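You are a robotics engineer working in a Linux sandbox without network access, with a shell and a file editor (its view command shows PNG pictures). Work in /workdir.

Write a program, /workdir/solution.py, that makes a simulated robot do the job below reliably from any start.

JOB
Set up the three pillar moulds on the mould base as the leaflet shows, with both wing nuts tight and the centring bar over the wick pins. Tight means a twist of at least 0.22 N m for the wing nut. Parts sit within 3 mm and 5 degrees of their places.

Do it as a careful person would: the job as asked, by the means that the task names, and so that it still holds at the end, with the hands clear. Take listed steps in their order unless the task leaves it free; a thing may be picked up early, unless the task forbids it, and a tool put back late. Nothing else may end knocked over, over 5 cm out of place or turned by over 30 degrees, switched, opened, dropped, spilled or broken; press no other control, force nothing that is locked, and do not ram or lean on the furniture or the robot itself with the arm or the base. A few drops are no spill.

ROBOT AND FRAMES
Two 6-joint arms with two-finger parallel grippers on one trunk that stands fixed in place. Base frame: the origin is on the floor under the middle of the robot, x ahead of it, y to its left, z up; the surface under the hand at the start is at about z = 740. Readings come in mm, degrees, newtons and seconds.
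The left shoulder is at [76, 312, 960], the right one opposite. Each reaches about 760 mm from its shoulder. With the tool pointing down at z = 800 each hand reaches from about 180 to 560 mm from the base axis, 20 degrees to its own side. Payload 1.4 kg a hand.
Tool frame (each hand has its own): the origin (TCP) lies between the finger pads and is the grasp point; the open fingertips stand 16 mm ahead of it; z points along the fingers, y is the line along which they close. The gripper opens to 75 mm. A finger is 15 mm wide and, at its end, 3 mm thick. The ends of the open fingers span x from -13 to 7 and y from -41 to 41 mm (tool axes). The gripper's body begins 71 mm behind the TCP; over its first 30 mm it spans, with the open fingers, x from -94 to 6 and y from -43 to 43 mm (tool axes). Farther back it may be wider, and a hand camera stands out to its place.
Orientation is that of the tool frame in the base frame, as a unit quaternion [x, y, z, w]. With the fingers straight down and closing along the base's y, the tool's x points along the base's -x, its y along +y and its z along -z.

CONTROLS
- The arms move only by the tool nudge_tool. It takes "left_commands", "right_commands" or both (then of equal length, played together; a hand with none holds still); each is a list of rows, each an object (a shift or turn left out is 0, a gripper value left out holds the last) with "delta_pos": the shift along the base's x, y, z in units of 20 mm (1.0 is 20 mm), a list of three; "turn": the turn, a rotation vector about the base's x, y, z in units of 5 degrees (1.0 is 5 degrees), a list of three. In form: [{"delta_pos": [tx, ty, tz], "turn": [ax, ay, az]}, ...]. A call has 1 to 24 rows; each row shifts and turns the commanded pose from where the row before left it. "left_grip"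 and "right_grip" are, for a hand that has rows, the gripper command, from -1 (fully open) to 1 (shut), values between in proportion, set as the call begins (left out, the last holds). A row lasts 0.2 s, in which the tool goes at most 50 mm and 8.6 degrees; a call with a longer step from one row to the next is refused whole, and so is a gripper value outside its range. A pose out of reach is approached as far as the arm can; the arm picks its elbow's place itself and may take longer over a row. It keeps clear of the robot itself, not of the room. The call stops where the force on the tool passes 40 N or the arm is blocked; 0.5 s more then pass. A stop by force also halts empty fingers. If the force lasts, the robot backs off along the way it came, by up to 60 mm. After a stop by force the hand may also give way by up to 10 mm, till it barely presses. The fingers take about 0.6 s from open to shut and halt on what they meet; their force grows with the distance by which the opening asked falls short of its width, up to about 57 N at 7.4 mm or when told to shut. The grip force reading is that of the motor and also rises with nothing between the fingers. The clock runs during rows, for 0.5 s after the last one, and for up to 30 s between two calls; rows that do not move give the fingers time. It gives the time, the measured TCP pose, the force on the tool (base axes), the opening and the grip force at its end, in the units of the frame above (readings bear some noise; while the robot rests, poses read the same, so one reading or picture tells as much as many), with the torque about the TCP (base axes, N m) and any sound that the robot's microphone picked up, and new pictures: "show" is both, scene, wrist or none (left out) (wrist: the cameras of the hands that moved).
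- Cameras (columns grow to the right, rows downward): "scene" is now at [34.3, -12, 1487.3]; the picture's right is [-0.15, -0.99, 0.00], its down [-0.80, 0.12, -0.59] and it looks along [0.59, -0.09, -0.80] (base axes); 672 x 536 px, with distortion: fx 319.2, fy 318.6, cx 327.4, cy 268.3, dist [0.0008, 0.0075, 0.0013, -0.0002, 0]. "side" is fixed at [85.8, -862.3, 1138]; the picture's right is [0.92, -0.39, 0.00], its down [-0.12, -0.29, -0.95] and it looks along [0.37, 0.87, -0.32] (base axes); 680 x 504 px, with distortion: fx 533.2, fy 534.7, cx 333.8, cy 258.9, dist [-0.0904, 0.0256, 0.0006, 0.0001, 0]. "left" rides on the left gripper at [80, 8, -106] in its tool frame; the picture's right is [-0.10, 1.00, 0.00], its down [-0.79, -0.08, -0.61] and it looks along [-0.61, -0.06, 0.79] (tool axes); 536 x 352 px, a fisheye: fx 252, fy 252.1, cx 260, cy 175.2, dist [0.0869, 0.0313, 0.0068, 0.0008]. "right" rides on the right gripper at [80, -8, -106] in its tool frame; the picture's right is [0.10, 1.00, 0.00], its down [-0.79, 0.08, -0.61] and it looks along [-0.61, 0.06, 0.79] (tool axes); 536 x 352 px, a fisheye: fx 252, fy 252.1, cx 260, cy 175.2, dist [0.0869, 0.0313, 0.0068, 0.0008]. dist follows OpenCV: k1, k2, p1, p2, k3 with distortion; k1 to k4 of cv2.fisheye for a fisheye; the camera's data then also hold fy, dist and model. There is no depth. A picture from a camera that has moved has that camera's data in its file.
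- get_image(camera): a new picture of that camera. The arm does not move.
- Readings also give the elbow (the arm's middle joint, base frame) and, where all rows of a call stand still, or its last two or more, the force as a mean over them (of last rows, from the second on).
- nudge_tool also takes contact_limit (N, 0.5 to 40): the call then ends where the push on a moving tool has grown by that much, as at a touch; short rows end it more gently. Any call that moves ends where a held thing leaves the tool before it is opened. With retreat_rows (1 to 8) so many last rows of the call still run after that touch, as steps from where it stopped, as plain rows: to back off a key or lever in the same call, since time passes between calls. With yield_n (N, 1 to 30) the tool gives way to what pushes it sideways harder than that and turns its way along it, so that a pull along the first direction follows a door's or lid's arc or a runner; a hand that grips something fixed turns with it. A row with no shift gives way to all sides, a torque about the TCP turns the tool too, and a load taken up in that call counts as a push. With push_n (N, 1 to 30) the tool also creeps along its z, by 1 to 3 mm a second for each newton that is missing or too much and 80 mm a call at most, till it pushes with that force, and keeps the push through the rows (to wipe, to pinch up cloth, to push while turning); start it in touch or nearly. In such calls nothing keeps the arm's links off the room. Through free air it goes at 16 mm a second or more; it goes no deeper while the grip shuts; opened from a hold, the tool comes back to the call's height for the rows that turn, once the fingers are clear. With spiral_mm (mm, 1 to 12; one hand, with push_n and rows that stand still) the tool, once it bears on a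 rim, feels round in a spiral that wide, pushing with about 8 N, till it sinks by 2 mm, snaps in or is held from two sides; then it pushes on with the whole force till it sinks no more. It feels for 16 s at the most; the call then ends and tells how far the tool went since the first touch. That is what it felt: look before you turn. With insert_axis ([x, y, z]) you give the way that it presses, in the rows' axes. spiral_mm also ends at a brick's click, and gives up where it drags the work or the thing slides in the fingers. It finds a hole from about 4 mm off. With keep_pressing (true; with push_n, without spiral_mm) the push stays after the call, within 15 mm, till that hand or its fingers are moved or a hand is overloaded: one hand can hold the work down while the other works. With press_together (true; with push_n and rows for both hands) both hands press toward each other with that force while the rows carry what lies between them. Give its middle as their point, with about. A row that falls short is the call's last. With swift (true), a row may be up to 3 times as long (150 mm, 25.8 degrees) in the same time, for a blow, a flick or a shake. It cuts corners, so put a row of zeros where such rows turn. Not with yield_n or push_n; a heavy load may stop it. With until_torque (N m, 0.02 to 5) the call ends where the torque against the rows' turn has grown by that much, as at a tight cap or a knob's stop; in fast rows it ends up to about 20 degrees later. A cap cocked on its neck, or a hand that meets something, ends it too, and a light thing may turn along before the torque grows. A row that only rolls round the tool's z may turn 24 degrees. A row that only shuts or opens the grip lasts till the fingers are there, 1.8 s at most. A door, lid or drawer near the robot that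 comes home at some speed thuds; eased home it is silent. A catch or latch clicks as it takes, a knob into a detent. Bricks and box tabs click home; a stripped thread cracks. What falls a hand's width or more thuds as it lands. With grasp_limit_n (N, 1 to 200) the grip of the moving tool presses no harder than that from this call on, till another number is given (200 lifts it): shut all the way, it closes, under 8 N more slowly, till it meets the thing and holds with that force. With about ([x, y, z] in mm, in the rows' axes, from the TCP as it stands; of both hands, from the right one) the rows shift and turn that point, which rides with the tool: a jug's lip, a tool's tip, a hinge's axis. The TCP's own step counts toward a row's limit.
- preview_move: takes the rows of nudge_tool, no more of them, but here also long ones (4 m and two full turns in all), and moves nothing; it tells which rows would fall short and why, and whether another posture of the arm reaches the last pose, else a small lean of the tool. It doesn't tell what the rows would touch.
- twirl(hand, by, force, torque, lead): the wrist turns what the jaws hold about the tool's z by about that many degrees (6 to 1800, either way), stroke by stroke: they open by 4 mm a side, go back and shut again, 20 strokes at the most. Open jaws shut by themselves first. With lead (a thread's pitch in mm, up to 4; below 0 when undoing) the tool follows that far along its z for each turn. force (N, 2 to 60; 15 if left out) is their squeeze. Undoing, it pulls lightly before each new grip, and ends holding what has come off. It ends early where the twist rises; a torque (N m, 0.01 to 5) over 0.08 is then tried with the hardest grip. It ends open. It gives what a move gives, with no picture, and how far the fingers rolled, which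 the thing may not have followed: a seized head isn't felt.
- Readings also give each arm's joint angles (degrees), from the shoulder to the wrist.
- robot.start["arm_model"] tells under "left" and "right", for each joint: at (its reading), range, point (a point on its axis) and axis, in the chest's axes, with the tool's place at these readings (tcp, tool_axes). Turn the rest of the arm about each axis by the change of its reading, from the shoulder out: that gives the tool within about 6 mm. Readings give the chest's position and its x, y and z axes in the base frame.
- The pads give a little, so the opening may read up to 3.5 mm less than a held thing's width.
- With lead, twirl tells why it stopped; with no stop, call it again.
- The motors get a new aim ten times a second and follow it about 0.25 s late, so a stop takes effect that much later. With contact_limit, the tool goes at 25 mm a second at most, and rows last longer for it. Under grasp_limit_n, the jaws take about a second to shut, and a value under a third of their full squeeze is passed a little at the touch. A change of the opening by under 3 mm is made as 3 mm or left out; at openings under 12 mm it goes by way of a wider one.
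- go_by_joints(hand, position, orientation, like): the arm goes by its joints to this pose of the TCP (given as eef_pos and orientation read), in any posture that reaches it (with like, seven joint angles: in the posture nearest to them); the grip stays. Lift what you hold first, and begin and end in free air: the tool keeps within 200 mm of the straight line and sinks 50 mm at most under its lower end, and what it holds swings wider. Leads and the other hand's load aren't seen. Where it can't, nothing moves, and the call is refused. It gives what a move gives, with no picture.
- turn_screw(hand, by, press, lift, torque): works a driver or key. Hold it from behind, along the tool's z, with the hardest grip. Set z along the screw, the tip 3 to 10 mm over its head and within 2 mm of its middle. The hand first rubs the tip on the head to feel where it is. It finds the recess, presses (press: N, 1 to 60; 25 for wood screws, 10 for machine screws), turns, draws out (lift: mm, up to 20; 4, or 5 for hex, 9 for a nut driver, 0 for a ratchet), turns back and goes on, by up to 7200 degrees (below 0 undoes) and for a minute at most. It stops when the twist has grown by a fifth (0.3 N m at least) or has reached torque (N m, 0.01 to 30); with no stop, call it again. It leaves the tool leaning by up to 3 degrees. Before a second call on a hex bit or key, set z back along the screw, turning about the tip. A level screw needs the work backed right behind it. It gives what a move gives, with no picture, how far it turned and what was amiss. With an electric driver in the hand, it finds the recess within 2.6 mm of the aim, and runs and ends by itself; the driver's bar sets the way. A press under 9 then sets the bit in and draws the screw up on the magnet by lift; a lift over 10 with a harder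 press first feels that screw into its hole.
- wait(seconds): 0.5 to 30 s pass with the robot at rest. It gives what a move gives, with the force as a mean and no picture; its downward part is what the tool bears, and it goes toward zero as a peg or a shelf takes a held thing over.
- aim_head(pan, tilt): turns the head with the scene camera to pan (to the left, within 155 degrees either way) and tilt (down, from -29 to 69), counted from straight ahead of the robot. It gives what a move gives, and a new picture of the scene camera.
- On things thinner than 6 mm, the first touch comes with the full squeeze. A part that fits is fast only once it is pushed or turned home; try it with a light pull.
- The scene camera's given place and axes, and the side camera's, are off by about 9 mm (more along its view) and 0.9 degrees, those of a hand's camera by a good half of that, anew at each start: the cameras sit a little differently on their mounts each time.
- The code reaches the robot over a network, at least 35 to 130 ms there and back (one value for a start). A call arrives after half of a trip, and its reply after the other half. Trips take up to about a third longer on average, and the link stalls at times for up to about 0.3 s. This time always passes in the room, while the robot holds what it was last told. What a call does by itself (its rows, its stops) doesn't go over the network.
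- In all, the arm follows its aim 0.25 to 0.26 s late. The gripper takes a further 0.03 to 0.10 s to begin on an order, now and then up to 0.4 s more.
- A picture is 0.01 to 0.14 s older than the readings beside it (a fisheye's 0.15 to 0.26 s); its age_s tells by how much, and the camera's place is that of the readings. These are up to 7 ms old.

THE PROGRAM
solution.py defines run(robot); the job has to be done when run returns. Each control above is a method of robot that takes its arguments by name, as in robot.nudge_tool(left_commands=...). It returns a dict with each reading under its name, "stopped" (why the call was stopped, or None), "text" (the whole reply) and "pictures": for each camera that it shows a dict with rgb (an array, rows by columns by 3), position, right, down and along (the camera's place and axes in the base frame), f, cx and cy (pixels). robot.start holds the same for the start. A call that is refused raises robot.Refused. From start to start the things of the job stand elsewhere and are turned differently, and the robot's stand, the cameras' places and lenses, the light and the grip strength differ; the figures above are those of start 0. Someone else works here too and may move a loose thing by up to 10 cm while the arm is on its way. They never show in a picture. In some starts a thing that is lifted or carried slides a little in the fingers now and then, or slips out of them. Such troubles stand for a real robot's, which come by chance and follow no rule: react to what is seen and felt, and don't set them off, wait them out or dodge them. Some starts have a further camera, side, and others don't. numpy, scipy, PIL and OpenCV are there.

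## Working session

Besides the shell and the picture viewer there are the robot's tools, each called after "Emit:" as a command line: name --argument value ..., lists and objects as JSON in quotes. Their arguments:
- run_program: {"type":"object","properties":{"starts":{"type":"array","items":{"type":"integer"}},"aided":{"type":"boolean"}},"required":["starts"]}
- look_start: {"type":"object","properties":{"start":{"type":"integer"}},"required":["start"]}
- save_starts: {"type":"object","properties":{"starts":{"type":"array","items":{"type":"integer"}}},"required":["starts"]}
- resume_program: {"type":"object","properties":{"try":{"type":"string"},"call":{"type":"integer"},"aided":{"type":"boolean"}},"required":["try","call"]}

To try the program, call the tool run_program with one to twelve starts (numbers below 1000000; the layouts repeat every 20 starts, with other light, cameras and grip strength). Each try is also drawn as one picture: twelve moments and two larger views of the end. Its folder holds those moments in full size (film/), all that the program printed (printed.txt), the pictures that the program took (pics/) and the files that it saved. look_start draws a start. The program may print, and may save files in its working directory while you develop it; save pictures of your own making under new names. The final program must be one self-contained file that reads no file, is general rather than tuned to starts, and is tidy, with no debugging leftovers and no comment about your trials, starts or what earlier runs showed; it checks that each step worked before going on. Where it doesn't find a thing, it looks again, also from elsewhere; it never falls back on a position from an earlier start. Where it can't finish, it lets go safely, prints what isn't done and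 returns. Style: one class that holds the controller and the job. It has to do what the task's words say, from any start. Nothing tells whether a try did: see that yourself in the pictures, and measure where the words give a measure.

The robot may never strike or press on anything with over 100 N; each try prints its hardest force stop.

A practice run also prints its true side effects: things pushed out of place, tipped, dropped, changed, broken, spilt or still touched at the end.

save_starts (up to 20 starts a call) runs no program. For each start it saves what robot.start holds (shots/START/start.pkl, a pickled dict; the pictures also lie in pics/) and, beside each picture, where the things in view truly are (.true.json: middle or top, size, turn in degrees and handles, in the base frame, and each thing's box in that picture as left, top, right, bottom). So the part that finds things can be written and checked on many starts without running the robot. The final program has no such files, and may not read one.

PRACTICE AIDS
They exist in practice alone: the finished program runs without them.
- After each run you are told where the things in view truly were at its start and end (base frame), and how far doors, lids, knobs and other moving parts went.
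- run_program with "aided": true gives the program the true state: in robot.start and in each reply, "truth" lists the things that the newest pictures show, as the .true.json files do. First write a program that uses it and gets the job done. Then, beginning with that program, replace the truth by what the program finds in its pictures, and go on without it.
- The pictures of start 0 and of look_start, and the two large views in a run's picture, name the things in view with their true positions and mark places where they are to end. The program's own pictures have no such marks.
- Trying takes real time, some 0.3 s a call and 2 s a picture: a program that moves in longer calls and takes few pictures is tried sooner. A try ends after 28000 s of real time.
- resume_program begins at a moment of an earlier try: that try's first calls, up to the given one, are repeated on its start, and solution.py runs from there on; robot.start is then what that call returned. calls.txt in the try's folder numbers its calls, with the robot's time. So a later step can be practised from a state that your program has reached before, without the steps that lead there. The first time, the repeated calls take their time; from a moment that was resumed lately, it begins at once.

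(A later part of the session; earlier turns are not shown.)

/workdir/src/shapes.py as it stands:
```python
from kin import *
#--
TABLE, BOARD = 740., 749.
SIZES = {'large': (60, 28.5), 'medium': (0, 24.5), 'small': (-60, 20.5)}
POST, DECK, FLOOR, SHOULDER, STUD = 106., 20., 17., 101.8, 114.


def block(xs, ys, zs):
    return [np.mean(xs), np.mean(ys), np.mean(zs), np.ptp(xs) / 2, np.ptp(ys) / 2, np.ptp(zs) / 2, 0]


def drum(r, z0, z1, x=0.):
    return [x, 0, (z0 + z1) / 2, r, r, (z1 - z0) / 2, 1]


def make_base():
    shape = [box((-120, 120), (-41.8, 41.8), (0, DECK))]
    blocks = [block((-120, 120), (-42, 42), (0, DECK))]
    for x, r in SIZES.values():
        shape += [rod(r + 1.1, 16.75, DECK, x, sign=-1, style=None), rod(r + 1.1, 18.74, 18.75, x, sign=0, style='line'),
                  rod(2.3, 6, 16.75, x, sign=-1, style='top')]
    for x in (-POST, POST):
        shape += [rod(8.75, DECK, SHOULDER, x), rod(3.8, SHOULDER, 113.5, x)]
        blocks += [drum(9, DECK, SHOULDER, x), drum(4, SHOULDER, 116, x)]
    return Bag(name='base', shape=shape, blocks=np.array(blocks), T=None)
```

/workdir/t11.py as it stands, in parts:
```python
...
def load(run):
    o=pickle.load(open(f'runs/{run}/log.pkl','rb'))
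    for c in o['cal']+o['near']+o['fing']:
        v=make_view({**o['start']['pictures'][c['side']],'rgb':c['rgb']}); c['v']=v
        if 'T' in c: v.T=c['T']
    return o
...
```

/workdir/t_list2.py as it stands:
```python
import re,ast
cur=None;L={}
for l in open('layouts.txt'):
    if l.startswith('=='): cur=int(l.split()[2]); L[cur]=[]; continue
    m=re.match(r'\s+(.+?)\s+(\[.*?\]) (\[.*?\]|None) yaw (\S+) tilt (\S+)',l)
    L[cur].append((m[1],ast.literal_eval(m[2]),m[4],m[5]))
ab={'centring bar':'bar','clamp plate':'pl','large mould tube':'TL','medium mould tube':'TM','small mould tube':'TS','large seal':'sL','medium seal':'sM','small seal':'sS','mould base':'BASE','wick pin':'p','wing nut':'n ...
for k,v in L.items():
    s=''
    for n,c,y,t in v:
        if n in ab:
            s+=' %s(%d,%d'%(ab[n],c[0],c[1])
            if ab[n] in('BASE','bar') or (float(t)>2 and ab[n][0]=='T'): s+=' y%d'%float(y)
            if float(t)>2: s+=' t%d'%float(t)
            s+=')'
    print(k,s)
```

```bash
cd /workdir; cat src/ctl.py; cat x2.py
```

```text
from shapes import *
#--
MOUNT_SPREAD = np.array([5, 5, 12, .8, .8, .8])
SAG = np.array([0, .02, .02, .6, .6, .7])
FOLDED = [-28, 123, 82, 90]


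class Moulds:
    def __init__(self, robot):
        self.robot, self.now = robot, robot.start
        self.arms = self.left, self.right = [make_arm(robot.start, side) for side in ('left', 'right')]
        for arm in self.arms:
            arm.sent = arm.goal = reading(self.now, arm.side)
            arm.lag, arm.offset, arm.sag = np.zeros(6), np.zeros(6), SAG
            arm.given = arm.mount = inv(arm.sent) @ make_view(robot.start['pictures'][arm.side]).T
            arm.opening, arm.load, arm.sights = 75., None, []
        self.base = make_base()
        self.things = [self.base]

    def call(self, name, **arguments):
        self.now = getattr(self.robot, name)(**arguments)
        return self.now['stopped']

    def posture(self, arm):
        return np.array(self.now[arm.side + '_joint angles'])[JOINTS]

    def bend(self, arm, q):
        """How far the joints truly stand from their readings."""
        return arm.offset + arm.sag * gravity(arm, q)

    def pose(self, arm):
        """Where the tool truly is."""
        q = self.posture(arm)
        return forward(arm, q + self.bend(arm, q)) @ inv(forward(arm, q)) @ reading(self.now, arm.side)

    def follow(self, arm, path, rest=2, **options):
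        """Lead the tool through true poses; gives why it was stopped, if it was."""
        q = inverse(arm, path)
        aims = [arm.sent]
        for T in forward(arm, q - self.bend(arm, q)):
            aims += list(between(aims[-1], moved(T, arm.lag), 49, 8.5))
        aims = aims[1:] + aims[-1:] * rest
        for first in range(0, len(aims), 24):
            part = [arm.sent] + aims[first:first + 24]
            steps = [gap(B, A) for A, B in zip(part, part[1:])]
            rows = [{'delta_pos': (d[:3] / 20).tolist(), 'turn': (d[3:] / 5).tolist()} for d in steps]
            stopped = self.call('nudge_tool', **{arm.side + '_commands': rows}, **options)
            arm.sent, arm.goal = part[-1], path[-1]
            stopped = stopped or ('out of reach' if 'out of reach' in self.now['text'] else None)
            if stopped:
                arm.sent, arm.goal, arm.lag = reading(self.now, arm.side), self.pose(arm), np.zeros(6)
                return stopped

    def line(self, arm, T, step=25., **options):
        return self.follow(arm, between(arm.goal, T, step), **options)

    def grip(self, arm, opening, **options):
        arm.opening = opening
        self.call('nudge_tool', **{arm.side + '_commands': [{}], arm.side + '_grip': 1 - opening / 37.5}, **options)
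        return self.now[arm.side + '_opening']

    def clearance(self, arm, poses, opening=None, load=None, skip=()):
        """The least distance of the hand and its load from the things around, for each pose."""
        balls = hand_balls(arm.opening if opening is None else opening)
        balls = balls if load is None else np.r_[balls, load]
        P = np.einsum('nij,mj->nmi', poses[:, :3, :3], balls[:, :3]) + poses[:, None, :3, 3]
        motor = [[*(arm.wrist + (arm.points[4] - arm.wrist) * k), 1] for k in (1, 1.7)]
        P = np.concatenate([P, (links(arm, inverse(arm, poses))[3] @ np.transpose(motor))[:, :3].swapaxes(1, 2)], 1)
        radius = np.r_[balls[:, 3], 36, 36]
        least = (P[..., 2] - TABLE - radius).min(1)
        for thing in self.things:
            if thing.T is not None and not any(thing is other for other in skip):
                near = distance(thing, poses[:, :3, 3]) < 260
                if near.any():
                    least[near] = np.minimum(least[near], (distance(thing, P[near]) - radius).min(1))
        return least

    def raised(self, arm, T, rise):
        """The posture with the tool that much higher, drawn toward the shoulder as far as its reach needs."""
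        inward = unit((arm.points[0] - T[:3, 3]) * [1, 1, 0])
        q = inverse(arm, frames(T[:3, 3] + Z * rise + np.outer(np.arange(0, 200, 10), inward), T[:3, :3]))
        fine = np.flatnonzero(room(arm, q) > min(2, room(arm, inverse(arm, T)) - .1))
        return q[fine[0]] if len(fine) else inverse(arm, T)

    def travel(self, arm, T, margin=20.):
        """Go to a pose by the lowest way that keeps clear of the things."""
        best = None
        for height in (0, 830, 870, 910, 950, 990, 1030, 1070):
            stations = [inverse(arm, arm.goal), *(self.raised(arm, E, max(0, height - E[2, 3])) for E in (arm.goal, T)),
                        inverse(arm, T)]
            q = np.concatenate([np.linspace(a, b, 41) for a, b in zip(stations, stations[1:])])
            path = forward(arm, q)
            effort = np.maximum(np.linalg.norm(np.diff(path[:, :3, 3], axis=0), axis=1) / 38,
                                np.linalg.norm(turn_of(path[1:, :3, :3] @ path[:-1, :3, :3].swapaxes(1, 2)), axis=1) / 7)
            effort = np.r_[0, effort.cumsum()] + 1e-9 * np.arange(len(q))

            def sampled(n):
                return forward(arm, np.transpose([np.interp(np.linspace(0, effort[-1], n), effort, j) for j in q.T]))
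            path = sampled(int(effort[-1] * 2) + 3)
            free = self.clearance(arm, path, load=arm.load)
            away = np.linalg.norm(path[:, None, :3, 3] - path[[0, -1], :3, 3], axis=2) * .3
            spare = (free - np.minimum(margin, (free[[0, -1]] + away - 1).min(1))).min()
            if best is None or spare > best[0]:
                best = spare, sampled(int(effort[-1]) + 2)[1:]
            if spare >= 0:
                break
        arm.lag = np.zeros(6)
        return self.follow(arm, best[1], rest=3)

    def park(self, arm):
        self.travel(arm, forward(arm, [0 if arm is self.left else -60, *FOLDED, 0]))

    def fold(self, arm):
        """Draw the hand in toward its shoulder, so that it swings clear of the furniture at the side."""
        q = self.posture(arm)
        if arm.goal[2, 3] > 990:
            self.follow(arm, forward(arm, np.linspace(q, [q[0], *FOLDED, q[5]], 7)[1:]), rest=0)

    def look(self, arm):
        v = make_view(self.robot.get_image(camera=arm.side)['pictures'][arm.side])
        v.q, v.read, v.tool = self.posture(arm), reading(self.now, arm.side), self.pose(arm)
        v.T = v.tool @ arm.mount
        return v

    def vantages(self, arm, target, ranges, margin, count, taken=()):
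        """Tool poses that look at a point from a spread of postures."""
        azimuth = angle(Z, X, target - arm.points[0])
        side, tilt, roll, stand = spread((-50, -25, 0, 25, 50), (0, 15, 30, 45, 60), range(-135, 136, 45), ranges)
        R = pointing(azimuth + side, tilt, roll)
        poses = frames(target - R[:, :, 2] * stand[:, None], R)
        q = inverse(arm, poses)
        fine = (room(arm, q) > 6) & (poses[:, :3, :3] @ arm.mount[:3, 3] @ Z > 20)
        fine[fine] = self.clearance(arm, poses[fine]) > margin
        poses, q = poses[fine], q[fine] * [2, .5, .5, 1, 1.5, .6]
        chosen = [np.argmin(tilt[fine] + abs(roll[fine]) + abs(side[fine]))] if fine.any() else []
        while 0 < len(chosen) < min(count, len(q)):
            chosen.append(np.linalg.norm(q[:, None] - q[chosen], axis=2).min(1).argmax())
        return poses[chosen[:1] + sorted(chosen[1:], key=lambda i: q[i, 5])]

    def adjust(self):
        """Fit joint offsets, sag, camera mounts and the base's place to all sights of the base."""
        def misses(x):
            self.base.T = moved(self.guess, np.r_[x[:3], 0, 0, x[3]])
            out = [x[:4] / [20, 20, 1, 5]]
            for arm, y in zip(self.arms, x[4:].reshape(2, 3, 6)):
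                arm.mount, arm.offset, arm.sag = arm.given @ frame(y[0, :3], turn(y[0, 3:])), y[1], SAG + y[2]
                out += [y[0] / MOUNT_SPREAD, y[1] / 1.2, y[2] / [.1, .06, .06, .4, .5, .5]]
                if arm.sights:
                    q = np.array([s.q for s in arm.sights])
                    for s, T in zip(arm.sights, forward(arm, q + self.bend(arm, q))):
                        out.append(s.weight @ gap(T @ s.rest @ arm.mount @ s.base, self.base.T))
            return np.concatenate(out)
        self.errors = least_squares(misses, self.errors, loss='soft_l1', f_scale=2, max_nfev=12).x
        return misses(self.errors)

    def sight_base(self, arm, reach):
        v = self.look(arm)
        T = slide(v, self.base.shape, self.base.T, reach, turns=(-4, 0, 4), scales=(.93, .97, 1.02))
        found = fit([v], self.base.shape, T, [20] * 3 + [5] * 3, reaches=(6, 5, 3, 2, 2))
        if found.score > .5 and found.seen > 300:
            doubt = 4 * np.linalg.inv(found.info) + np.diag([.5, .5, .5, .12, .12, .2]) ** 2
            arm.sights.append(Bag(q=v.q, rest=inv(forward(arm, v.q)) @ v.read, base=inv(v.T) @ found.T,
                                  weight=np.linalg.cholesky(np.linalg.inv(doubt)).T))
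            self.adjust()
            arm.goal = self.pose(arm)
        return v, found
import pickle
def run(robot):
    m=Moulds(robot); out=dict(cal=[],near=[],fing=[],start={k:v for k,v in robot.start.items()})
    real=m.follow
    def follow(*a,**k):
        s=real(*a,**k)
        if s: print('STOP',m.now['time'],s,[l for l in m.now['text'].split('\n') if 'reach' in l])
        return s
    m.follow=follow
    m.fold(m.left)
    for a in m.arms: m.park(a)
    r=robot.aim_head(pan=-8,tilt=58); out['scene']=r; truth=r['truth']
    m.now=r
    for t in truth:
        if t['name']=='mould base': m.guess=m.base.T=frame([*t['centre'][:2],740],turn(Z*t['yaw']))
        elif t.get('size') and t['centre'][2]<900:
            s=np.array(t['size']); R=max(s[:2])/2 if t['tilt']<10 else max(s)/2
            m.things.append(Bag(name=t['name'],T=frame(t['centre']),blocks=np.array([drum(R,-20,t['foot_top_z'][1]-t['centre'][2])])))
    px=np.mean([t['centre'][0] for t in truth if t['name']=='wick pin'])
    py=np.mean([t['centre'][1] for t in truth if t['name']=='wick pin'])
    m.things.append(Bag(name='leaflet',T=frame([px+110,0,740],turn(Y*15)),blocks=np.array([block((0,200),(-600,600),(0,300))])))
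    m.things.append(Bag(name='plat',T=frame(),blocks=np.array([block((-200,150),(-500,500),(800,890)),block((-200,px-150),(py+350,1200),(700,1500))])))
    m.errors=np.zeros(40)
    for a in m.arms:
        P=m.vantages(a,m.base.T[:3,3]+[0,0,40],(100,130,170) if np.linalg.norm(m.base.T[:2,3]-a.points[0][:2])<600 else (130,170,220),40,12)
        for i,T in enumerate(P):
            m.travel(a,T,35);  v,f=m.sight_base(a,45 if i<2 else 15)
            out['cal'].append(dict(side=a.side,rgb=v.rgb,q=v.q,read=v.read,sent=a.sent,T=v.T,found=f,F=m.now[a.side+'_force'],op=m.now[a.side+'_opening']))
        print(a.side,len(P),np.round([c['found'].score for c in out['cal'] if c['side']==a.side],2))
        names=[t for t in truth if any(k in t['name'] for k in(('seal','tube','pin') if a is m.left else('nut','bar','plate'))) and 'board' not in t['name']]
        for t in names:
            if t['name']=='wick pin' and any(c['name']=='wick pin' for c in out['near']): continue
            for T in m.vantages(a,np.array(t['centre'],float),(55,75,110) if 'nut' in t['name'] or 'seal' in t['name'] else (100,130),18,3 if 'nut' in t['name'] else 2):
                m.travel(a,T); v=m.look(a)
                out['near'].append(dict(side=a.side,name=t['name'],truth=t,rgb=v.rgb,q=v.q,read=v.read,T=v.T))
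        m.travel(a,P[0])
        for o in (45,15):
            op=m.grip(a,o); v=m.look(a); out['fing'].append(dict(side=a.side,rgb=v.rgb,op=op))
        m.grip(a,75); m.park(a)
    r=m.adjust(); print(np.round(m.errors[:4],1),r.std())
    out['errors']=m.errors; out['base']=m.base.T; out['arms']=m.arms
    pickle.dump(out,open('log.pkl','wb'))
```

```bash
cd /workdir; cat t15.py; echo ------; cat t16.py; echo ------; cat t17.py; echo -----; cat t18.py; echo ----; cat dev.py; echo ---; cat t11.py
```

```text
from t11 import *
np.set_printoptions(precision=2,suppress=True,linewidth=190)
D=pickle.load(open('D.pkl','rb'))
RUNS=('009_start9','011_start29','011_start12','011_start7','011_start16')
def solve(d):
    o,A,rows=d
    def res(y):
        B=moved(o['true'],np.r_[y[:3],0,0,y[3]]); out=[y[:4]/[.5,.5,.3,.3]]
        for side,z in zip(('left','right'),y[4:].reshape(2,4,6)):
            a=A[side]; out+=[z[0]/[5,5,12,.8,.8,.8],z[1]/[.7,.7,.7,2.5,2,2.5],z[2]/[.1,.04,.04,.25,.3,.3],z[3]/[8,8,3,.5,.4,.1]]; a.M=M=a.given@frame(z[0,:3],turn(z[0,3:]))
            rr=[r for r in rows if r.a is a]
            a.bend=lambda q,z=z,a=a:z[1]+(z[2]+[0,.03,.03,.3,.75,.5])*gravity(a,q)
            q=np.array([r.q+z[1]+(z[2]+[0,.03,.03,.3,.75,.5])*r.tau-np.array([.1,0,0,0,0,.07])*r.s for r in rr])
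            a.F=F=frame(a.points[0])@frame(z[3,:3],turn(z[3,3:]-[0,.9,0]))@frame(-a.points[0])
            for r,T in zip(rr,forward(a,q)): out.append(r.W@gap(F@T@r.rest@M@r.base,B))
        return np.concatenate(out)
    s=least_squares(res,np.zeros(52),max_nfev=10); res(s.x); print('cost',round(s.cost),s.x[4:].reshape(2,24)[:,:6].ravel())
H=[];N=[]
for run,d in zip(RUNS,D):
    solve(d); o=load(run)
    for side,a in d[1].items():
        pic=o['start']['pictures'][side]
        vs=[(75,make_view({**pic,'rgb':np.percentile([c['rgb'] for c in o['cal'] if c['side']==side],75,axis=0).astype(np.uint8)}))]+[(c['op'],c['v']) for c in o['fing'] if c['side']==side]
        H.append(Bag(side=side,M=a.M,given=a.given,views=vs,axis=(put(inv(a.home),a.points[5]))))
    for c in o['near']+o['cal']:
        a=d[1][c['side']]; q=c['q']
        c['v'].T=a.F@forward(a,q+a.bend(q))@inv(forward(a,q))@c['read']@a.M
        N.append(Bag(run=run,name=c.get('name','base'),truth=c.get('truth'),rgb=c['rgb'],T=c['v'].T,side=c['side'],pic={k:v for k,v in o['start']['pictures'][c['side']].items() if k!='rgb'},all=o['scene']['truth']))
pickle.dump(H,open('H.pkl','wb')); pickle.dump(N,open('N.pkl','wb'))
------
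from t11 import *
np.set_printoptions(precision=2,suppress=True,linewidth=190)
H=pickle.load(open('H.pkl','rb'))
P0=np.array([6.5,3,6.5,-4,22,-5,-20,-44,0,0.])
def wire(p,o):
    xf,t0,t1,z1,t2,b0,b1,b2,g,yc=p
    K=np.array([(xf,t2,-36),(xf,t1,z1),(xf,t0,16),(xf,0,16),(b0,0,16),(b1,0,0),(b2,0,-24)])
    P=[];Tn=[];L=[]
    for s in(-1,1):
        for i,n in ((0,14),(1,10),(2,3),(4,9),(5,10)):
            a,b=K[i:i+2]*[1,s,1]+[0,s*(o/2+g)+yc,0]; t=(np.arange(n)[:,None]+.5)/n
            P+=list(a+(b-a)*t); Tn+=[unit(b-a)]*n
    return np.array(P),np.array(Tn)
def marks(v,M,p,o,reach):
    v.T=M; P,Tn=wire(p,o); uv=pixel(v,P); al=pixel(v,P+.1*Tn)-uv
    ob=Bag(uv=uv,normal=unit(al[:,::-1]*[1,-1]),line=np.zeros(len(P),bool)); off,w=match(v,ob,reach)
    return ob.normal,uv+ob.normal*off[:,None],w
p=P0.copy(); Ms=[h.M for h in H]
for it,reach in enumerate((10,8,6,4,3,2,2)):
    mk=[[marks(v,M,p,o,reach) for o,v in h.views] for h,M in zip(H,Ms)]
    def res(x,raw=False):
        out=[(x[:10]-P0)/[.1,2,2,4,4,4,4,4,2,.1]]; R=[]
        for h,m,y in zip(H,mk,x[10:].reshape(-1,7)):
            M=frame(h.axis,turn(Z*y[6]))@frame(-h.axis)@h.M@frame(y[:3],turn(y[3:6])); out+=[y/[.7,.7,1.5,.2,.2,.2,3]]; R.append(M)
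            for (o,v),(n,aim,w) in zip(h.views,m):
                v.T=M; out.append(((pixel(v,wire(x[:10],o)[0])-aim)*n).sum(1)*w**.5)
        return R if raw else np.concatenate(out)
    x=np.r_[p,np.zeros(7*len(H))] if it==0 else x
    s=least_squares(res,x,loss='cauchy',f_scale=reach/3,max_nfev=4); x=s.x; p=x[:10]; Ms=res(x,1)
    print(reach,round(s.cost),np.median(abs(s.fun)).round(2),p)
print(x[10:].reshape(-1,7))
print(np.array([np.r_[(inv(h.given)@M)[:3,3],turn_of((inv(h.given)@M)[:3,:3])] for h,M in zip(H,Ms)]))
ims=[]
for h,M in list(zip(H,Ms))[2:6:3]:
    for o,v in h.views:
        v.T=M; im=cv2.resize(v.rgb[150:290,170:350],None,fx=2.6,fy=2.6,interpolation=cv2.INTER_CUBIC)
        for u in (pixel(v,wire(p,o)[0])+.5-[170,150])*2.6: cv2.circle(im,tuple(u.astype(int)),1,(0,255,0),-1)
        ims.append(im[::-1,::-1])
grid(ims,3)
------
import sys; sys.path.insert(0,'src')
from shapes import *
from dev import *
np.set_printoptions(precision=2,suppress=True,linewidth=190)
N=pickle.load(open('N.pkl','rb'))
def groups(key,test=lambda t:True):
    G={}
    for n in N:
        if key in n.name and n.truth and test(n.truth):
            v=make_view({**n.pic,'rgb':n.rgb}); v.T=n.T; v.all=n.all
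            G.setdefault((n.run,tuple(n.truth['centre'])),[[],n.truth])[0].append(v)
    return list(G.values())
def show(G,S,cols=6,size=230,n=12): grid([draw(v,[(S,T)],crop=True,size=size) for vs,T in G for v in vs][:n],cols)
if __name__=='__main__':
  sp=[3,3,3,4,4,4]; ims=[]
  for name,(x,R) in SIZES.items():
    seal=lambda R,w,f,h,H:[rod(R,0,H),rod(R-w,f,H,sign=-1),rod(h,0,f,sign=-1)]
    G=[[vs,frame(np.array(t['centre'])-[0,0,6.3])] for vs,t in groups(name+' seal',lambda t:t['tilt']<2)]
    if G:
        p=tune(seal,dict(R=R,w=3.2,f=5,h=2.6,H=13),G,sp,its=5,quiet=True); print(len(G),[g[1][2,3].round(1) for g in G]); ims+=[draw(v,[(seal(**p),G[0][1])],crop=True,size=230) for v in G[0][0]]
    tube=lambda R,w,H:[rod(R,0,H),rod(R-w,0,H,sign=-1)]
    G=[[vs,frame(np.array(t['centre'])-[0,0,40])] for vs,t in groups(name+' mould tube',lambda t:t['tilt']<2)]
    if G:
        p=tune(tube,dict(R=R-4,w=1.6,H=80),G,[3,3,1,1,1,1],its=5,quiet=True); print(len(G),[g[1][2,3].round(1) for g in G]); ims+=[draw(v,[(tube(**p),G[0][1])],crop=True,size=230) for v in G[0][0]]
  plate=lambda L,W,H,a,b,c,px,s,d:[box((-L,L),(-W,W),(0,H))]+[rod(r,0,H,x,sign=-1) for x,r in((d,a),(0,b),(-d,c),(px,s),(-px,s))]
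  G=[[vs,frame(np.array(t['centre'])-[0,0,3],turn(Z*t['yaw']))] for vs,t in groups('clamp plate')]
  p=tune(plate,dict(L=118,W=28,H=6,a=21.5,b=17.5,c=13.5,px=106,s=4.8,d=60),G,[4,4,2,1,1,2],its=6,reach=4,quiet=True); print([g[1][2,3].round(1) for g in G]); ims+=[draw(v,[(plate(**p),G[0][1])],crop=True,size=230) for v in G[0][0]]
  bar=lambda L,W,H,d,a,b,k:[box((-L,L),(-W,W),(0,H))]+[s for x in(-d,0,d) for s in(rod(b,H-k,H,x,r1=a,sign=-1),rod(b,0,H-k,x,sign=-1,style=None))]
  G=[[vs,frame(np.array(t['centre'])-[0,0,6],turn(Z*t['yaw']))] for vs,t in groups('centring bar',lambda t:t['tilt']<2)]
  p=tune(bar,dict(L=76,W=8,H=12,d=60,a=5,b=2.6,k=3),G,[4,4,2,1,1,2],its=6,reach=4,quiet=True); print([g[1][2,3].round(1) for g in G]); ims+=[draw(v,[(bar(**p),G[0][1])],crop=True,size=230) for v in G[0][0]]
  grid(ims,6)
-----
from t17 import *
from scipy.ndimage import distance_transform_edt as edt
def nut(r0=7.5,r1=6,h=10,t=1.5,ax=6.5,az=1.5,bx=15,bz=6.5,cx=19.5,cz=13,dx=18.5,dz=18.5,ex=14,ez=20,fx=8.5,fz=15.5,gx=5.5,gz=9.5,t2=1.5):
    W=[(ax,az,t),(bx,bz,t2),(cx,cz,t2),(dx,dz,t2),(ex,ez,t2),(fx,fz,t2),(gx,gz,t)]
    k=dict(tint='brass',pitch=1.5)
    return [solid(np.r_[ring(r0,0,n=24),ring(r1,h,n=24)],**k)]+[solid([(s*x,y*w,z) for x,z,w in W for y in(-1,1)],**k) for s in(-1,1)]
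def search(vs,S,C):
    rays=[];fields=[]
    for v in vs:
        m=(v.tints['brass']>.68).astype(np.uint8); n,lab,st,cen=cv2.connectedComponentsWithStats(m)
        u=pixel(v,C); near=[i for i in range(1,n) if np.linalg.norm(cen[i]-u)<16*252/np.linalg.norm(v.T[:3,3]-C)]
        m=np.isin(lab,near); fields.append(edt(~m).astype(np.float32)); rays.append(ray(v,np.argwhere(m).mean(0)[::-1]))
    A=[np.eye(3)-np.outer(d,d) for d in rays]; C=np.linalg.solve(sum(A),sum(a@v.T[:3,3] for a,v in zip(A,vs)))
    P=np.concatenate([s.points[::1+(i==0)] for i,s in enumerate(S)])-[0,0,9.5]
    R=Rotation.random(4000,random_state=1).as_matrix()
    Q=np.einsum('nij,mj->nmi',R,P)+C
    cost=sum((sample(f,pixel(v,Q))**2).mean(1) for v,f in zip(vs,fields))
    fs=[fit(vs,S,frame(C,R[i])@frame([0,0,-9.5]),[3,3,3,15,15,15],reaches=(4,3,2,2)) for i in np.argsort(cost)[:5]]
    return max(fs,key=lambda f:f.score),[round(f.score,2) for f in fs]
if __name__=='__main__':
    S=nut(); G=[]
    for vs,t in groups('wing nut'):
        f,sc=search(vs,S,np.array(t['centre'],float)); G.append([vs,f.T]); print(np.array(sc),put(f.T,[0,0,10]),t['centre'],'tilt',np.degrees(np.arccos(f.T[2,2])).round(),t['tilt'])
    import inspect
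    p={k:v.default for k,v in inspect.signature(nut).parameters.items()}
    p=tune(nut,p,G,[3,3,3,10,10,10],its=8,reach=2,quiet=True,ps=.5)
    pickle.dump((p,[g[1] for g in G]),open('nutfit.pkl','wb'))
    show(G,nut(**p),6,230,18)
----
import sys; sys.path.insert(0,'/workdir/src')
from vis import *
import pickle
def log(run): return pickle.load(open(f'runs/{run}/log.pkl','rb'))
def pics(run):
    L=log(run); out=[]
    for e in L:
        if e[0]=='get_image':
            v=make_view(e[2]['pictures'][e[1]['camera']]); v.name=e[1]['camera']; v.read=e[3]; v.truth=e[2].get('truth'); out.append(v)
    return L[0][2],out
def grid(ims,cols,out='v/a.png'):
    h=max(i.shape[0] for i in ims);w=max(i.shape[1] for i in ims)
    W=np.zeros((h*((len(ims)+cols-1)//cols),w*cols,3),np.uint8)
    for k,i in enumerate(ims): W[(k//cols)*h:(k//cols)*h+i.shape[0],(k%cols)*w:(k%cols)*w+i.shape[1]]=i
    cv2.imwrite(out,W[...,::-1])
def draw(v,items,s=1,crop=None,text='',flip=None,size=None):
    """items: (shape,T,others)"""
    os_=[outline(v,*it) for it in items]
    x0,y0,x1,y1=0,0,*v.size
    if crop is not None:
        uv=np.concatenate([o.uv for o in os_]) if crop is True else None
        if crop is True and len(uv):
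            c=(uv.min(0)+uv.max(0))/2; h=max(np.ptp(uv,axis=0))/2+12
        elif crop is True: c,h=v.c,100
        else: c,h=np.array(crop[:2]),crop[2]
        x0,y0,x1,y1=c[0]-h,c[1]-h,c[0]+h,c[1]+h; s=(size or 320)/(2*h)
    M=np.array([[s,0,-x0*s],[0,s,-y0*s]],float)
    im=cv2.warpAffine(v.rgb,M,(int(round((x1-x0)*s)),int(round((y1-y0)*s))),flags=cv2.INTER_CUBIC)
    cols=[(0,255,0),(255,255,0),(0,255,255),(255,0,255)]
    for k,o in enumerate(os_):
        for u in ((o.uv-[x0,y0])*s).round().astype(int):
            if 0<=u[1]<im.shape[0] and 0<=u[0]<im.shape[1]: im[u[1]:u[1]+1+(s>2),u[0]:u[0]+1+(s>2)]=cols[k%4]
    if v.fish if flip is None else flip: im=im[::-1,::-1].copy()
    cv2.putText(im,text,(3,14),0,.45,(255,255,0),1)
    return im
from scipy.spatial import cKDTree
def tune(fn,par,groups,spread,its=4,reach=3,others=None,ps=2.0,quiet=False):
    """groups: list of [views,T]; tunes par (dict) and poses"""
    keys=list(par)
    for it in range(its):
        S=fn(**par); dS=[]
        for k in keys:
            S2=fn(**{**par,k:par[k]+1e-3}); dS.append([(cKDTree(np.c_[s.edges[:,:3],abs(s.edges[:,3:6])]),s.edges[:,:3]) for s in S2])
        H=np.eye(len(keys))/ps**2; g=np.zeros(len(keys)); sc=[]
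        for gi,G in enumerate(groups):
            ot=others[gi] if others else ()
            f=fit(G[0],S,G[1],spread,others=ot,reaches=(reach,2)); G[1]=T=f.T; sc.append(f.score)
            As=[];rs=[];ws=[]
            for v in G[0]:
                o=outline(v,S,T,ot)
                if len(o.P)<6: continue
                off,w=match(v,o,reach if it<its-1 else 2)
                cols=[((pixel(v,put(moved(T,d),o.P))-o.uv)*o.normal).sum(1)*20 for d in np.eye(6)/20]
                for D in dS:
                    P2=o.P.copy()
                    for i in np.unique(o.part):
                        m=o.part==i; dist,j=D[i][0].query(np.c_[o.P[m],abs(o.tangent[m])]); P2[m]=np.where(dist[:,None]<.02,D[i][1][j],o.P[m])
                    cols.append(((pixel(v,put(T,P2))-o.uv)*o.normal).sum(1)*1e3)
                As.append(np.array(cols).T); rs.append(-off); ws.append(w*o.span/(1+(off/(1.5 if it<its-2 else .7))**2))
            if not As: continue
            A=np.concatenate(As);r=np.concatenate(rs);w=np.concatenate(ws)
            M=A.T@(A*w[:,None]); b=A.T@(w*r); M[:6,:6]+=np.diag(1/np.array(spread,float)**2)
            K=np.linalg.solve(M[:6,:6],M[:6,6:]); H+=M[6:,6:]-M[6:,:6]@K; g+=b[6:]-K.T@b[:6]
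        d=-np.linalg.solve(H,g)
        par={k:par[k]+x for k,x in zip(keys,d)}
        if not quiet or it==its-1: print('%.3f'%np.mean(sc),{k:round(float(x),2) for k,x in par.items()})
    return par
---
import sys; sys.path.insert(0,'src')
from shapes import *
from dev import *
def load(run):
    o=pickle.load(open(f'runs/{run}/log.pkl','rb'))
    for c in o['cal']+o['near']+o['fing']:
        v=make_view({**o['start']['pictures'][c['side']],'rgb':c['rgb']}); c['v']=v
        if 'T' in c: v.T=c['T']
    return o
def cropat(v,P,mm,size=270):
    uv=pixel(v,np.array(P,float)); h=mm*252/np.linalg.norm(v.T[:3,3]-P); s=size/(2*h)
    M=np.array([[s,0,-(uv[0]-h)*s],[0,s,-(uv[1]-h)*s]])
    return cv2.warpAffine(v.rgb,M,(size,size),flags=cv2.INTER_CUBIC)[::-1,::-1]
if __name__=='__main__':
    ims=[]
    for run in('008_start5','008_start1','008_start9'):
        o=load(run)
        ims+=[cropat(c['v'],c['truth']['centre'],28,240) for c in o['near'] if 'nut' in c['name']]
    grid(ims,6)
```

```bash
cd /workdir; python t_list2.py; cat shots/0/pics/000_scene.true.json | head -c 5000; ls shots/0 shots/0/pics
```

```text
0  bar(410,-443 y-1) pl(410,-371) TL(408,257) sL(328,187) TM(470,360 y-179 t90) sM(301,93 t22) BASE(400,-120 y-178) TS(396,46 y-2 t90) sS(549,208 t19) p(501,135) p(501,274) p(502,204) n(423,-222 t92) n(521,-255 t116)
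1  bar(390,-549 y-169) pl(410,-421) TL(474,181) sL(311,246) TM(381,174) sM(338,63) BASE(382,-100 y148) TS(485,94) sS(303,169 t19) p(530,248) p(534,178) p(537,109) n(311,-320 t116) n(401,-361 t116)
2  bar(463,-561 y87 t4) pl(463,-415) TL(528,168) sL(417,268) TM(526,252) sM(486,59) BASE(405,-63 y175) TS(410,168) sS(604,41 t20) p(562,82) p(571,151) p(579,220) n(405,-272 t80) n(538,-348 t116)
3  bar(516,-635 y30) pl(510,-471) TL(571,123) sL(387,195) TM(553,270 y-3 t90) sM(478,5) BASE(484,-177 y148) TS(481,79) sS(423,101) p(607,179) p(612,109) p(616,40) n(396,-319 t116) n(456,-396 t116)
4  bar(357,-512 y20 t13) pl(410,-421) TL(405,136) sL(351,247) TM(453,256) sM(274,54 t14) BASE(435,-111 y39) TS(324,-6 y0 t90) sS(289,154) p(503,228) p(506,158) p(508,89) n(313,-278 t87) n(402,-328 t116)
5  bar(419,-509 y-107 t4) pl(410,-371) TL(290,210) sL(353,329 t12) TM(462,263) sM(407,88 t21) BASE(396,-34 y171) TS(582,165 y180 t53) sS(269,131 t16) p(503,129) p(506,199) p(507,269) n(393,-303 t116) n(558,-260)
6  bar(480,-490 y34 t6) pl(494,-367) TL(560,218) sL(388,251) TM(514,302) sM(456,126) BASE(517,-85 y100) TS(532,152) sS(383,153 t18) p(599,289) p(609,220) p(617,151) n(367,-249 t137) n(377,-303 t116)
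7  bar(404,-539 y94 t5) pl(360,-421) TL(367,195) sL(281,152) TM(376,334 y176 t90) sM(498,91 t17) BASE(376,-114 y-149) TS(279,-17 y-180 t90) sS(497,216 t21) p(451,85) p(451,154) p(451,224) n(287,-341 t116) n(406,-290 t116)
8  bar(271,-585 y-167) pl(360,-471) TL(363,126) sL(300,201) TM(307,48) sM(230,33 t20) BASE(353,-206 y178) TS(393,194) sS(502,138 t18) p(452,185) p(453,115) p(454,46) n(296,-332 t74) n(396,-360 t116)
9  bar(420,-662 y105 t7) pl(460,-521) TL(459,57) sL(367,164) TM(483,161) sM(355,-60 t20) BASE(441,-280 y-178) TS(578,214 y-7 t90) sS(323,9 t21) p(551,-15) p(552,54) p(552,124) n(319,-454 t135) n(367,-390 t137)
10  bar(448,-604 y153) pl(510,-471) TL(698,77 y87 t90) sL(368,105 t13) TM(466,272 y-177 t90) sM(366,184 t14) BASE(478,-157 y-70) TS(480,94) sS(447,160) p(601,35) p(601,104) p(601,174) n(493,-350 t116) n(614,-534 t116)
11  bar(366,-447 y-178 t8) pl(460,-371) TL(477,162) sL(370,275) TM(447,45 y-177 t90) sM(342,80 t14) BASE(427,-111 y159) TS(647,216 y-88 t90) sS(605,146 t15) p(550,135) p(552,204) p(552,274) n(404,-253 t116) n(555,-282 t116)
12  bar(420,-614 y-161) pl(460,-471) TL(474,103) sL(364,193) TM(665,138 y103 t90) sM(331,67) BASE(482,-173 y16) TS(414,108) sS(448,230 t16) p(548,30) p(553,99) p(557,169) n(372,-347 t116) n(604,-365 t95)
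13  bar(309,-486 y28 t7) pl(360,-371) TL(359,156) sL(238,299) TM(399,291) sM(244,215) BASE(326,-75 y59) TS(551,276 y93 t90) sS(311,320) p(450,307) p(454,238) p(457,168) n(259,-278 t116) n(429,-224 t138)
14  bar(364,-527 y-143 t7) pl(410,-421) TL(408,157) sL(334,258) TM(601,177 y94 t90) sM(276,79 t20) BASE(395,-113 y-30) TS(464,62) sS(289,155) p(501,85) p(501,154) p(501,224) n(356,-306 t116) n(493,-313 t116)
15  bar(496,-546 y115 t5) pl(460,-421) TL(414,81) sL(386,257) TM(457,258) sM(319,37 t15) BASE(455,-118 y-29) TS(591,332 y166 t90) sS(596,97 t23) p(551,85) p(551,154) p(551,224) n(383,-347 t116) n(540,-337 t116)
16  bar(346,-445 y25) pl(410,-321) TL(605,313 y85 t90) sL(305,370 t17) TM(407,193) sM(276,147 t20) BASE(351,-32 y103) TS(458,410 y-177 t90) sS(276,212 t25) p(501,185) p(501,254) p(501,324) n(483,-175 t119) n(491,-243 t116)
17  bar(415,-473 y-131) pl(460,-321) TL(351,84 y-9 t90) sL(387,314) TM(465,272) sM(605,178 t16) BASE(481,-36 y20) TS(503,196) sS(387,225) p(551,316) p(553,247) p(555,177) n(353,-214 t116) n(407,-190 t95)
18  bar(382,-444 y-126 t5) pl(410,-321) TL(353,157) sL(424,287) TM(419,428 y-172 t90) sM(273,322 t14) BASE(412,-57 y168) TS(449,191) sS(319,255) p(509,343) p(518,273) p(527,205) n(442,-174 t91) n(522,-253 t116)
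19  bar(351,-372 y43 t7) pl(405,-267) TL(278,433 y54 t12) sL(452,402) TM(588,331 y-96 t90) sM(420,251) BASE(441,77 y8) TS(590,264 y-89 t90) sS(434,323) p(500,235) p(502,304) p(502,374) n(335,-142 t116) n(491,-201 t116)
{"time_s": 0.0, "things": [{"name": "mould base", "centre": [400.0, -120.0, 798.0], "size": [240.0, 84.0, 116.0], "yaw": -178.0, "tilt": 0, "foot_top_z": [740.0, 856.0], "box": [328, 302, 378, 371]}, {"name": "small seal", "centre": [549.0, 208.0, 753.0], "size": [41.0, 41.0, 13.0], "yaw": -70.0, "tilt": 19, "foot_top_z": [738.0, 768.0], "box": [210, 281, 228, 294]}, {"name": "wick pin", "centre": [501.0, 274.0, 814.0], "size": [4.0, 4.0, 126.0], "yaw": -90.0, "tilt": 1, "foot_top_z": [751.0, 877.0], "box": [174, 279, 191, 304]}, {"name": "small mould tube", "centre": [396.0, 46.0, 757.0], "size": [33.0, 33.0, 80.0], "yaw": -2.0, "tilt": 90, "foot_top_z": [733.0, 780.0], "box": [265, 321, 300, 339]}, {"name": "medium seal", "centre": [301.0, 93.0, 755.0], "size": [49.0, 49.0, 13.0], "yaw": -111.0, "tilt": 22, "foot_top_z": [737.0, 773.0], "box": [254, 359, 277, 383]}, {"name": "wick pin", "centre": [502.0, 204.0, 814.0], "size": [4.0, 4.0, 126.0], "yaw": -90.0, "tilt": 1, "foot_top_z": [751.0, 877.0], "box": [206, 275, 219, 300]}, {"name": "medium mould tube", "centre": [470.0, 360.0, 761.0], "size": [41.0, 41.0, 80.0], "yaw": -179.0, "tilt": 90, "foot_top_z": [740.0, 781.0], "box": [134, 309, 175, 331]}, {"name": "large seal", "centre": [328.0, 187.0, 755.0], "size": [57.0, 57.0, 13.0], "yaw": 122.0, "tilt": 0, "foot_top_z": [749.0, 762.0], "box": [209, 352, 237, 380]}, {"name": "wick pin", "centre": [501.0, 135.0, 814.0], "size": [4.0, 4.0, 126.0], "yaw": -90.0, "tilt": 1, "foot_top_z": [751.0, 877.0], "box": [235, 272, 246, 296]}, {"name": "large mould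 tube", "centre": [408.0, 257.0, 789.0], "size": [49.0, 49.0, 80.0], "yaw": -85.0, "tilt": 0, "foot_top_z": [749.0, 829.0], "box": [173, 315, 207, 349]}, {"name": "clamp plate", "centre": [410.0, -371.0, 761.0], "size": [236.0, 56.0, 6.0], "yaw": 0.0, "tilt": 0, "foot_top_z": [758.0, 764.0], "box": [418, 264, 473, 347]}, {"name": "centring bar", "centre": [410.0, -443.0, 764.0], "size": [152.0, 16.0, 12.0], "yaw": -1.0, "tilt": 0, "foot_top_z": [758.0, 770.0], "box": [455, 273, 486, 326]}, {"name": "wing nut", "centre": [423.0, -222.0, 748.0], "size": [39.0, 15.0, 20.0], "yaw": 66.0, "tilt": 92, "foot_top_z": [735.0, 761.0]}, {"name": "wing nut", "centre": [521.0, -255.0, 755.0], "size": [39.0, 15.0, 20.0], "yaw": 103.0, "tilt": 116, "foot_top_z": [744.0, 766.0], "box": [388, 271, 394, 278]}, {"name": "black bag", "centre": [140.0, 815.0, 949.0], "corners": [[8.0, 1020.0, 948.0], [8.0, 620.0, 948.0], [272.0, 620.0, 951.0], [272.0, 1020.0, 948.0]], "top_z": 951.0, "own_corners": [[8.0, 620.0, 948.0], [272.0, 620.0, 951.0], [272.0, 1020.0, 948.0], [8.0, 1020.0, 948.0]], "lies_open": 1.0}, {"name": "clamp board", "centre": [410.0, -345.0, 749.0], "size": [220.0, 260.0, 18.0], "yaw": -90.0, "tilt": 0, "foot_top_z": [740.0, 758.0], "box": [386, 263, 494, 361]}]}shots/0:
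pics
start.pkl

shots/0/pics:
000_left.json
000_left.png
000_left.true.json
000_right.json
000_right.png
000_right.true.json
000_scene.json
000_scene.png
000_scene.true.json
000_side.json
000_side.png
000_side.true.json
```

View /workdir/start0/pics/000_scene.png

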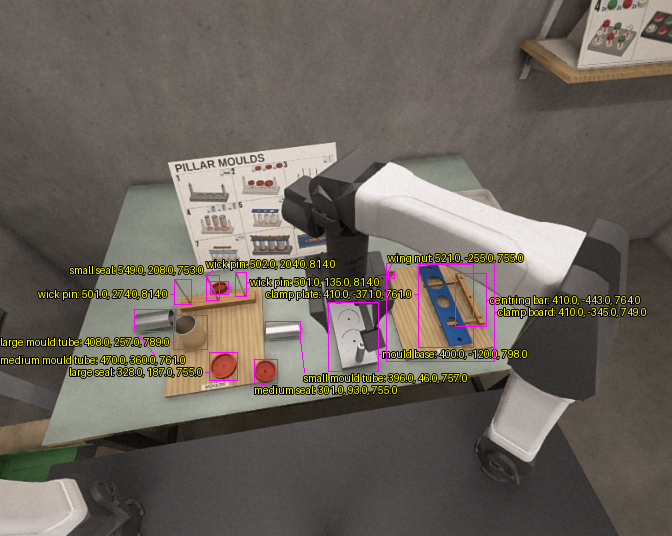

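```bash
cd /workdir; grep -n STOP runs/011_start*/printed.txt | cut -c1-400; head -c 1500 runs/011_start7/calls.txt; ls runs/011_start7; cat build.py fake.py; python - <<'E'
import pickle
s=pickle.load(open('shots/0/start.pkl','rb'))
for k,v in s.items():
    if k!='pictures': print(k,str(v)[:900])
E
```

```text
runs/011_start7/printed.txt:2:STOP 117.0 out of reach ["left hand out of reach, approached as far as the arm can: row 21 (row 21: the arm would meet the robot's body; short by 17.0 mm and 0.0 degrees)"]
runs/011_start7/printed.txt:4:STOP 218.2 out of reach ["right hand out of reach, approached as far as the arm can: row 5 (row 5: the arm would meet the robot's body; short by 4.0 mm and 6.0 degrees)"]
1 1.9 s nudge_tool
2 3.8 s nudge_tool
3 7.0 s nudge_tool
4 8.1 s aim_head
5 12.2 s nudge_tool
6 12.3 s get_image
7 17.5 s nudge_tool
8 17.6 s get_image
9 20.6 s nudge_tool
10 20.7 s get_image
11 23.4 s nudge_tool
12 23.5 s get_image
13 26.2 s nudge_tool
14 26.3 s get_image
15 29.5 s nudge_tool
16 29.6 s get_image
17 33.4 s nudge_tool
18 33.5 s get_image
19 36.3 s nudge_tool
20 36.4 s get_image
21 40.6 s nudge_tool
22 40.7 s get_image
23 44.1 s nudge_tool
24 44.1 s get_image
25 47.0 s nudge_tool
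26 47.1 s get_image
27 49.9 s nudge_tool
28 50.0 s get_image
29 54.5 s nudge_tool
30 54.6 s get_image
31 60.1 s nudge_tool
32 61.3 s nudge_tool
33 61.4 s get_image
34 66.3 s nudge_tool
35 66.5 s get_image
36 72.0 s nudge_tool
37 72.1 s get_image
38 77.7 s nudge_tool
39 79.7 s nudge_tool
40 79.8 s get_image
41 84.5 s nudge_tool
42 84.6 s get_image
43 88.3 s nudge_tool
44 88.4 s get_image
45 93.9 s nudge_tool
46 95.9 s nudge_tool
47 96.0 s get_image
48 101.6 s nudge_tool
49 102.8 s nudge_tool
50 103.0 s get_image
51 107.8 s nudge_tool
52 107.9 s get_image
53 112.0 s nudge_tool
54 112.1 s get_image
55 117.0 s nudge_tool
56 117.1 s get_image
57 121.4 s nudge_tool
58 121.5 s get_image
59 126.7 s nudge_tool
60 126.8 s get_image
61 132.3 s nudge_tool
62 133.9 s nudge_tool
63 135.0 s nudge_tool
64 135.1 s get_image
65 136.1 s nudge_tool
66 136.2 s get_image
67 137.4 s nudge_tool
68 141.4 s nudge_tool
69 145.7 s nudge_tool
70 145.8 s get_image
71 150.9 s nudge_tool
72 151.0 s get_image
73 154.6calls.txt
film
film.png
log.pkl
pics
printed.txt
solution.py
import sys
out=[]
for f in sys.argv[1:]:
    t=open(f).read()
    out.append((t.split('#--\n',1)[1] if '#--\n' in t else t).strip('\n'))
open('solution.py','w').write('\n\n\n'.join(out)+'\n')
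# kinematic stand-in to catch plain bugs offline
import pickle,json,sys,numpy as np,importlib,time
import solution as S
class Fake:
    class Refused(Exception): pass
    def __init__(s,i):
        s.start=pickle.load(open(f'shots/{i}/start.pkl','rb')); s.now=dict(s.start)
        t=json.load(open(f'shots/{i}/pics/000_scene.true.json')); s.now['truth']=s.start['truth']=t if isinstance(t,list) else t['things']
        s.a={h:S.make_arm(s.start,h) for h in('left','right')}; s.T={h:S.reading(s.start,h) for h in s.a}; s.n=0
    def nudge_tool(s,**k):
        s.now=dict(s.now); s.n+=1
        for h in s.a:
            for r in k.get(h+'_commands',[]):
                d=np.r_[np.array(r.get('delta_pos',[0,0,0]))*20,np.array(r.get('turn',[0,0,0]))*5]
                assert np.linalg.norm(d[:3])<50 and np.linalg.norm(d[3:])<8.6,d
                s.T[h]=S.moved(s.T[h],d); q=S.inverse(s.a[h],s.T[h]); assert S.room(s.a[h],q)>-5,q
                s.now[h+'_joint angles']=list(np.insert(q,2,0))
            s.now[h+'_eef_pos']=s.T[h][:3,3]; s.now[h+'_orientation']=S.Rotation.from_matrix(s.T[h][:3,:3]).as_quat()
        return s.now
    def aim_head(s,**k): return s.now
    def get_image(s,camera): return s.now
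if __name__=='__main__':
    t=time.time(); f=Fake(int(sys.argv[1])); S.run(f); print(f.n,'calls',time.time()-t)
stopped None
text time: 0.0
left_eef_pos: [250.0, 480.2, 1011.5]
left_orientation: [-0.001, 1.0, 0.008, 0.001]
left_force: [0.6, 0.4, -0.8]
left_ft_torque: [0.01, -0.01, -0.03]
left_opening: 75.0
left_gripper_force: 0.0
left_joint angles: [-37.2, 4.9, 0.0, 92.4, 82.2, 90.7, -37.1]
left_elbow: [94.0, 326.1, 1223.0]
right_eef_pos: [262.2, -75.7, 1013.3]
right_orientation: [-0.002, 1.0, 0.0, 0.001]
right_force: [-0.5, 0.9, 0.5]
right_ft_torque: [0.02, 0.01, 0.02]
right_opening: 75.0
right_gripper_force: 0.1
right_joint angles: [42.4, 13.9, 0.0, 81.4, 84.6, 90.1, 42.2]
right_elbow: [122.0, -244.0, 1216.0]
chest position: [-0.1, -0.1, 959.8]
chest axes: [[1.0, 0.0, 0.0], [0.0, 1.0, 0.0], [0.0, 0.0, 1.0]]
head pan, tilt: [-8.5, 53.5]
time 0.0
left_eef_pos [250.0, 480.2, 1011.5]
left_orientation [-0.001, 1.0, 0.008, 0.001]
left_force [0.6, 0.4, -0.8]
left_ft_torque [0.01, -0.01, -0.03]
left_opening 75.0
left_gripper_force 0.0
left_joint angles [-37.2, 4.9, 0.0, 92.4, 82.2, 90.7, -37.1]
left_elbow [94.0, 326.1, 1223.0]
right_eef_pos [262.2, -75.7, 1013.3]
right_orientation [-0.002, 1.0, 0.0, 0.001]
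right_force [-0.5, 0.9, 0.5]
right_ft_torque [0.02, 0.01, 0.02]
right_opening 75.0
right_gripper_force 0.1
right_joint angles [42.4, 13.9, 0.0, 81.4, 84.6, 90.1, 42.2]
right_elbow [122.0, -244.0, 1216.0]
chest position [-0.1, -0.1, 959.8]
chest axes [[1.0, 0.0, 0.0], [0.0, 1.0, 0.0], [0.0, 0.0, 1.0]]
head pan, tilt [-8.5, 53.5]
arm_model {'left': {'at': [-37.21, 4.85, 0.0, 92.39, 82.16, 90.7, -37.08], 'range': [[-148.0, 173.0], [-88.0, 118.0], [0.0, 0.0], [2.0, 175.0], [-88.0, 88.0], [2.0, 178.0], [-118.0, 118.0]], 'point': [[60.0, 300.0, -40.9], [75.9, 312.1, 0.0], [75.9, 312.1, 0.0], [93.7, 325.6, 263.1], [293.3, 477.1, 291.7], [325.4, 501.5, 218.1], [294.0, 478.2, 182.4]], 'axis': [[0.0, 0.0, -1.0], [-0.6047, 0.7964, 0.0], [0.0, 0.0, 0.0], [-0.6047, 0.7964, 0.0], [-0.6047, 0.7964, 0.0], [0.7964, 0.6047, 0.0104], [-0.0009, -0.016, 0.9999]], 'slides': [False, False, False, False, False, False, False], 'tcp': [250.1, 480.2, 51.4], 'tool_axes': [[-1.0, -0.0023, -0.001], [-0.0024, 0.9999, 0.016], [0.0009, 0.016, -0.9999]]}, 'right': {'at': [42.37, 13.87, 0.0, 81.44, 84.59, 90.1, 42.21], 'range': [[-148.0, 173.0], [-88.0, 118.0], [0.0, 0.0], [2.0, 175.0], [-88.0, 88.0], [2.0, 178.0], [-118.0, 118.0]], 'point': [[60.0, -300.
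```

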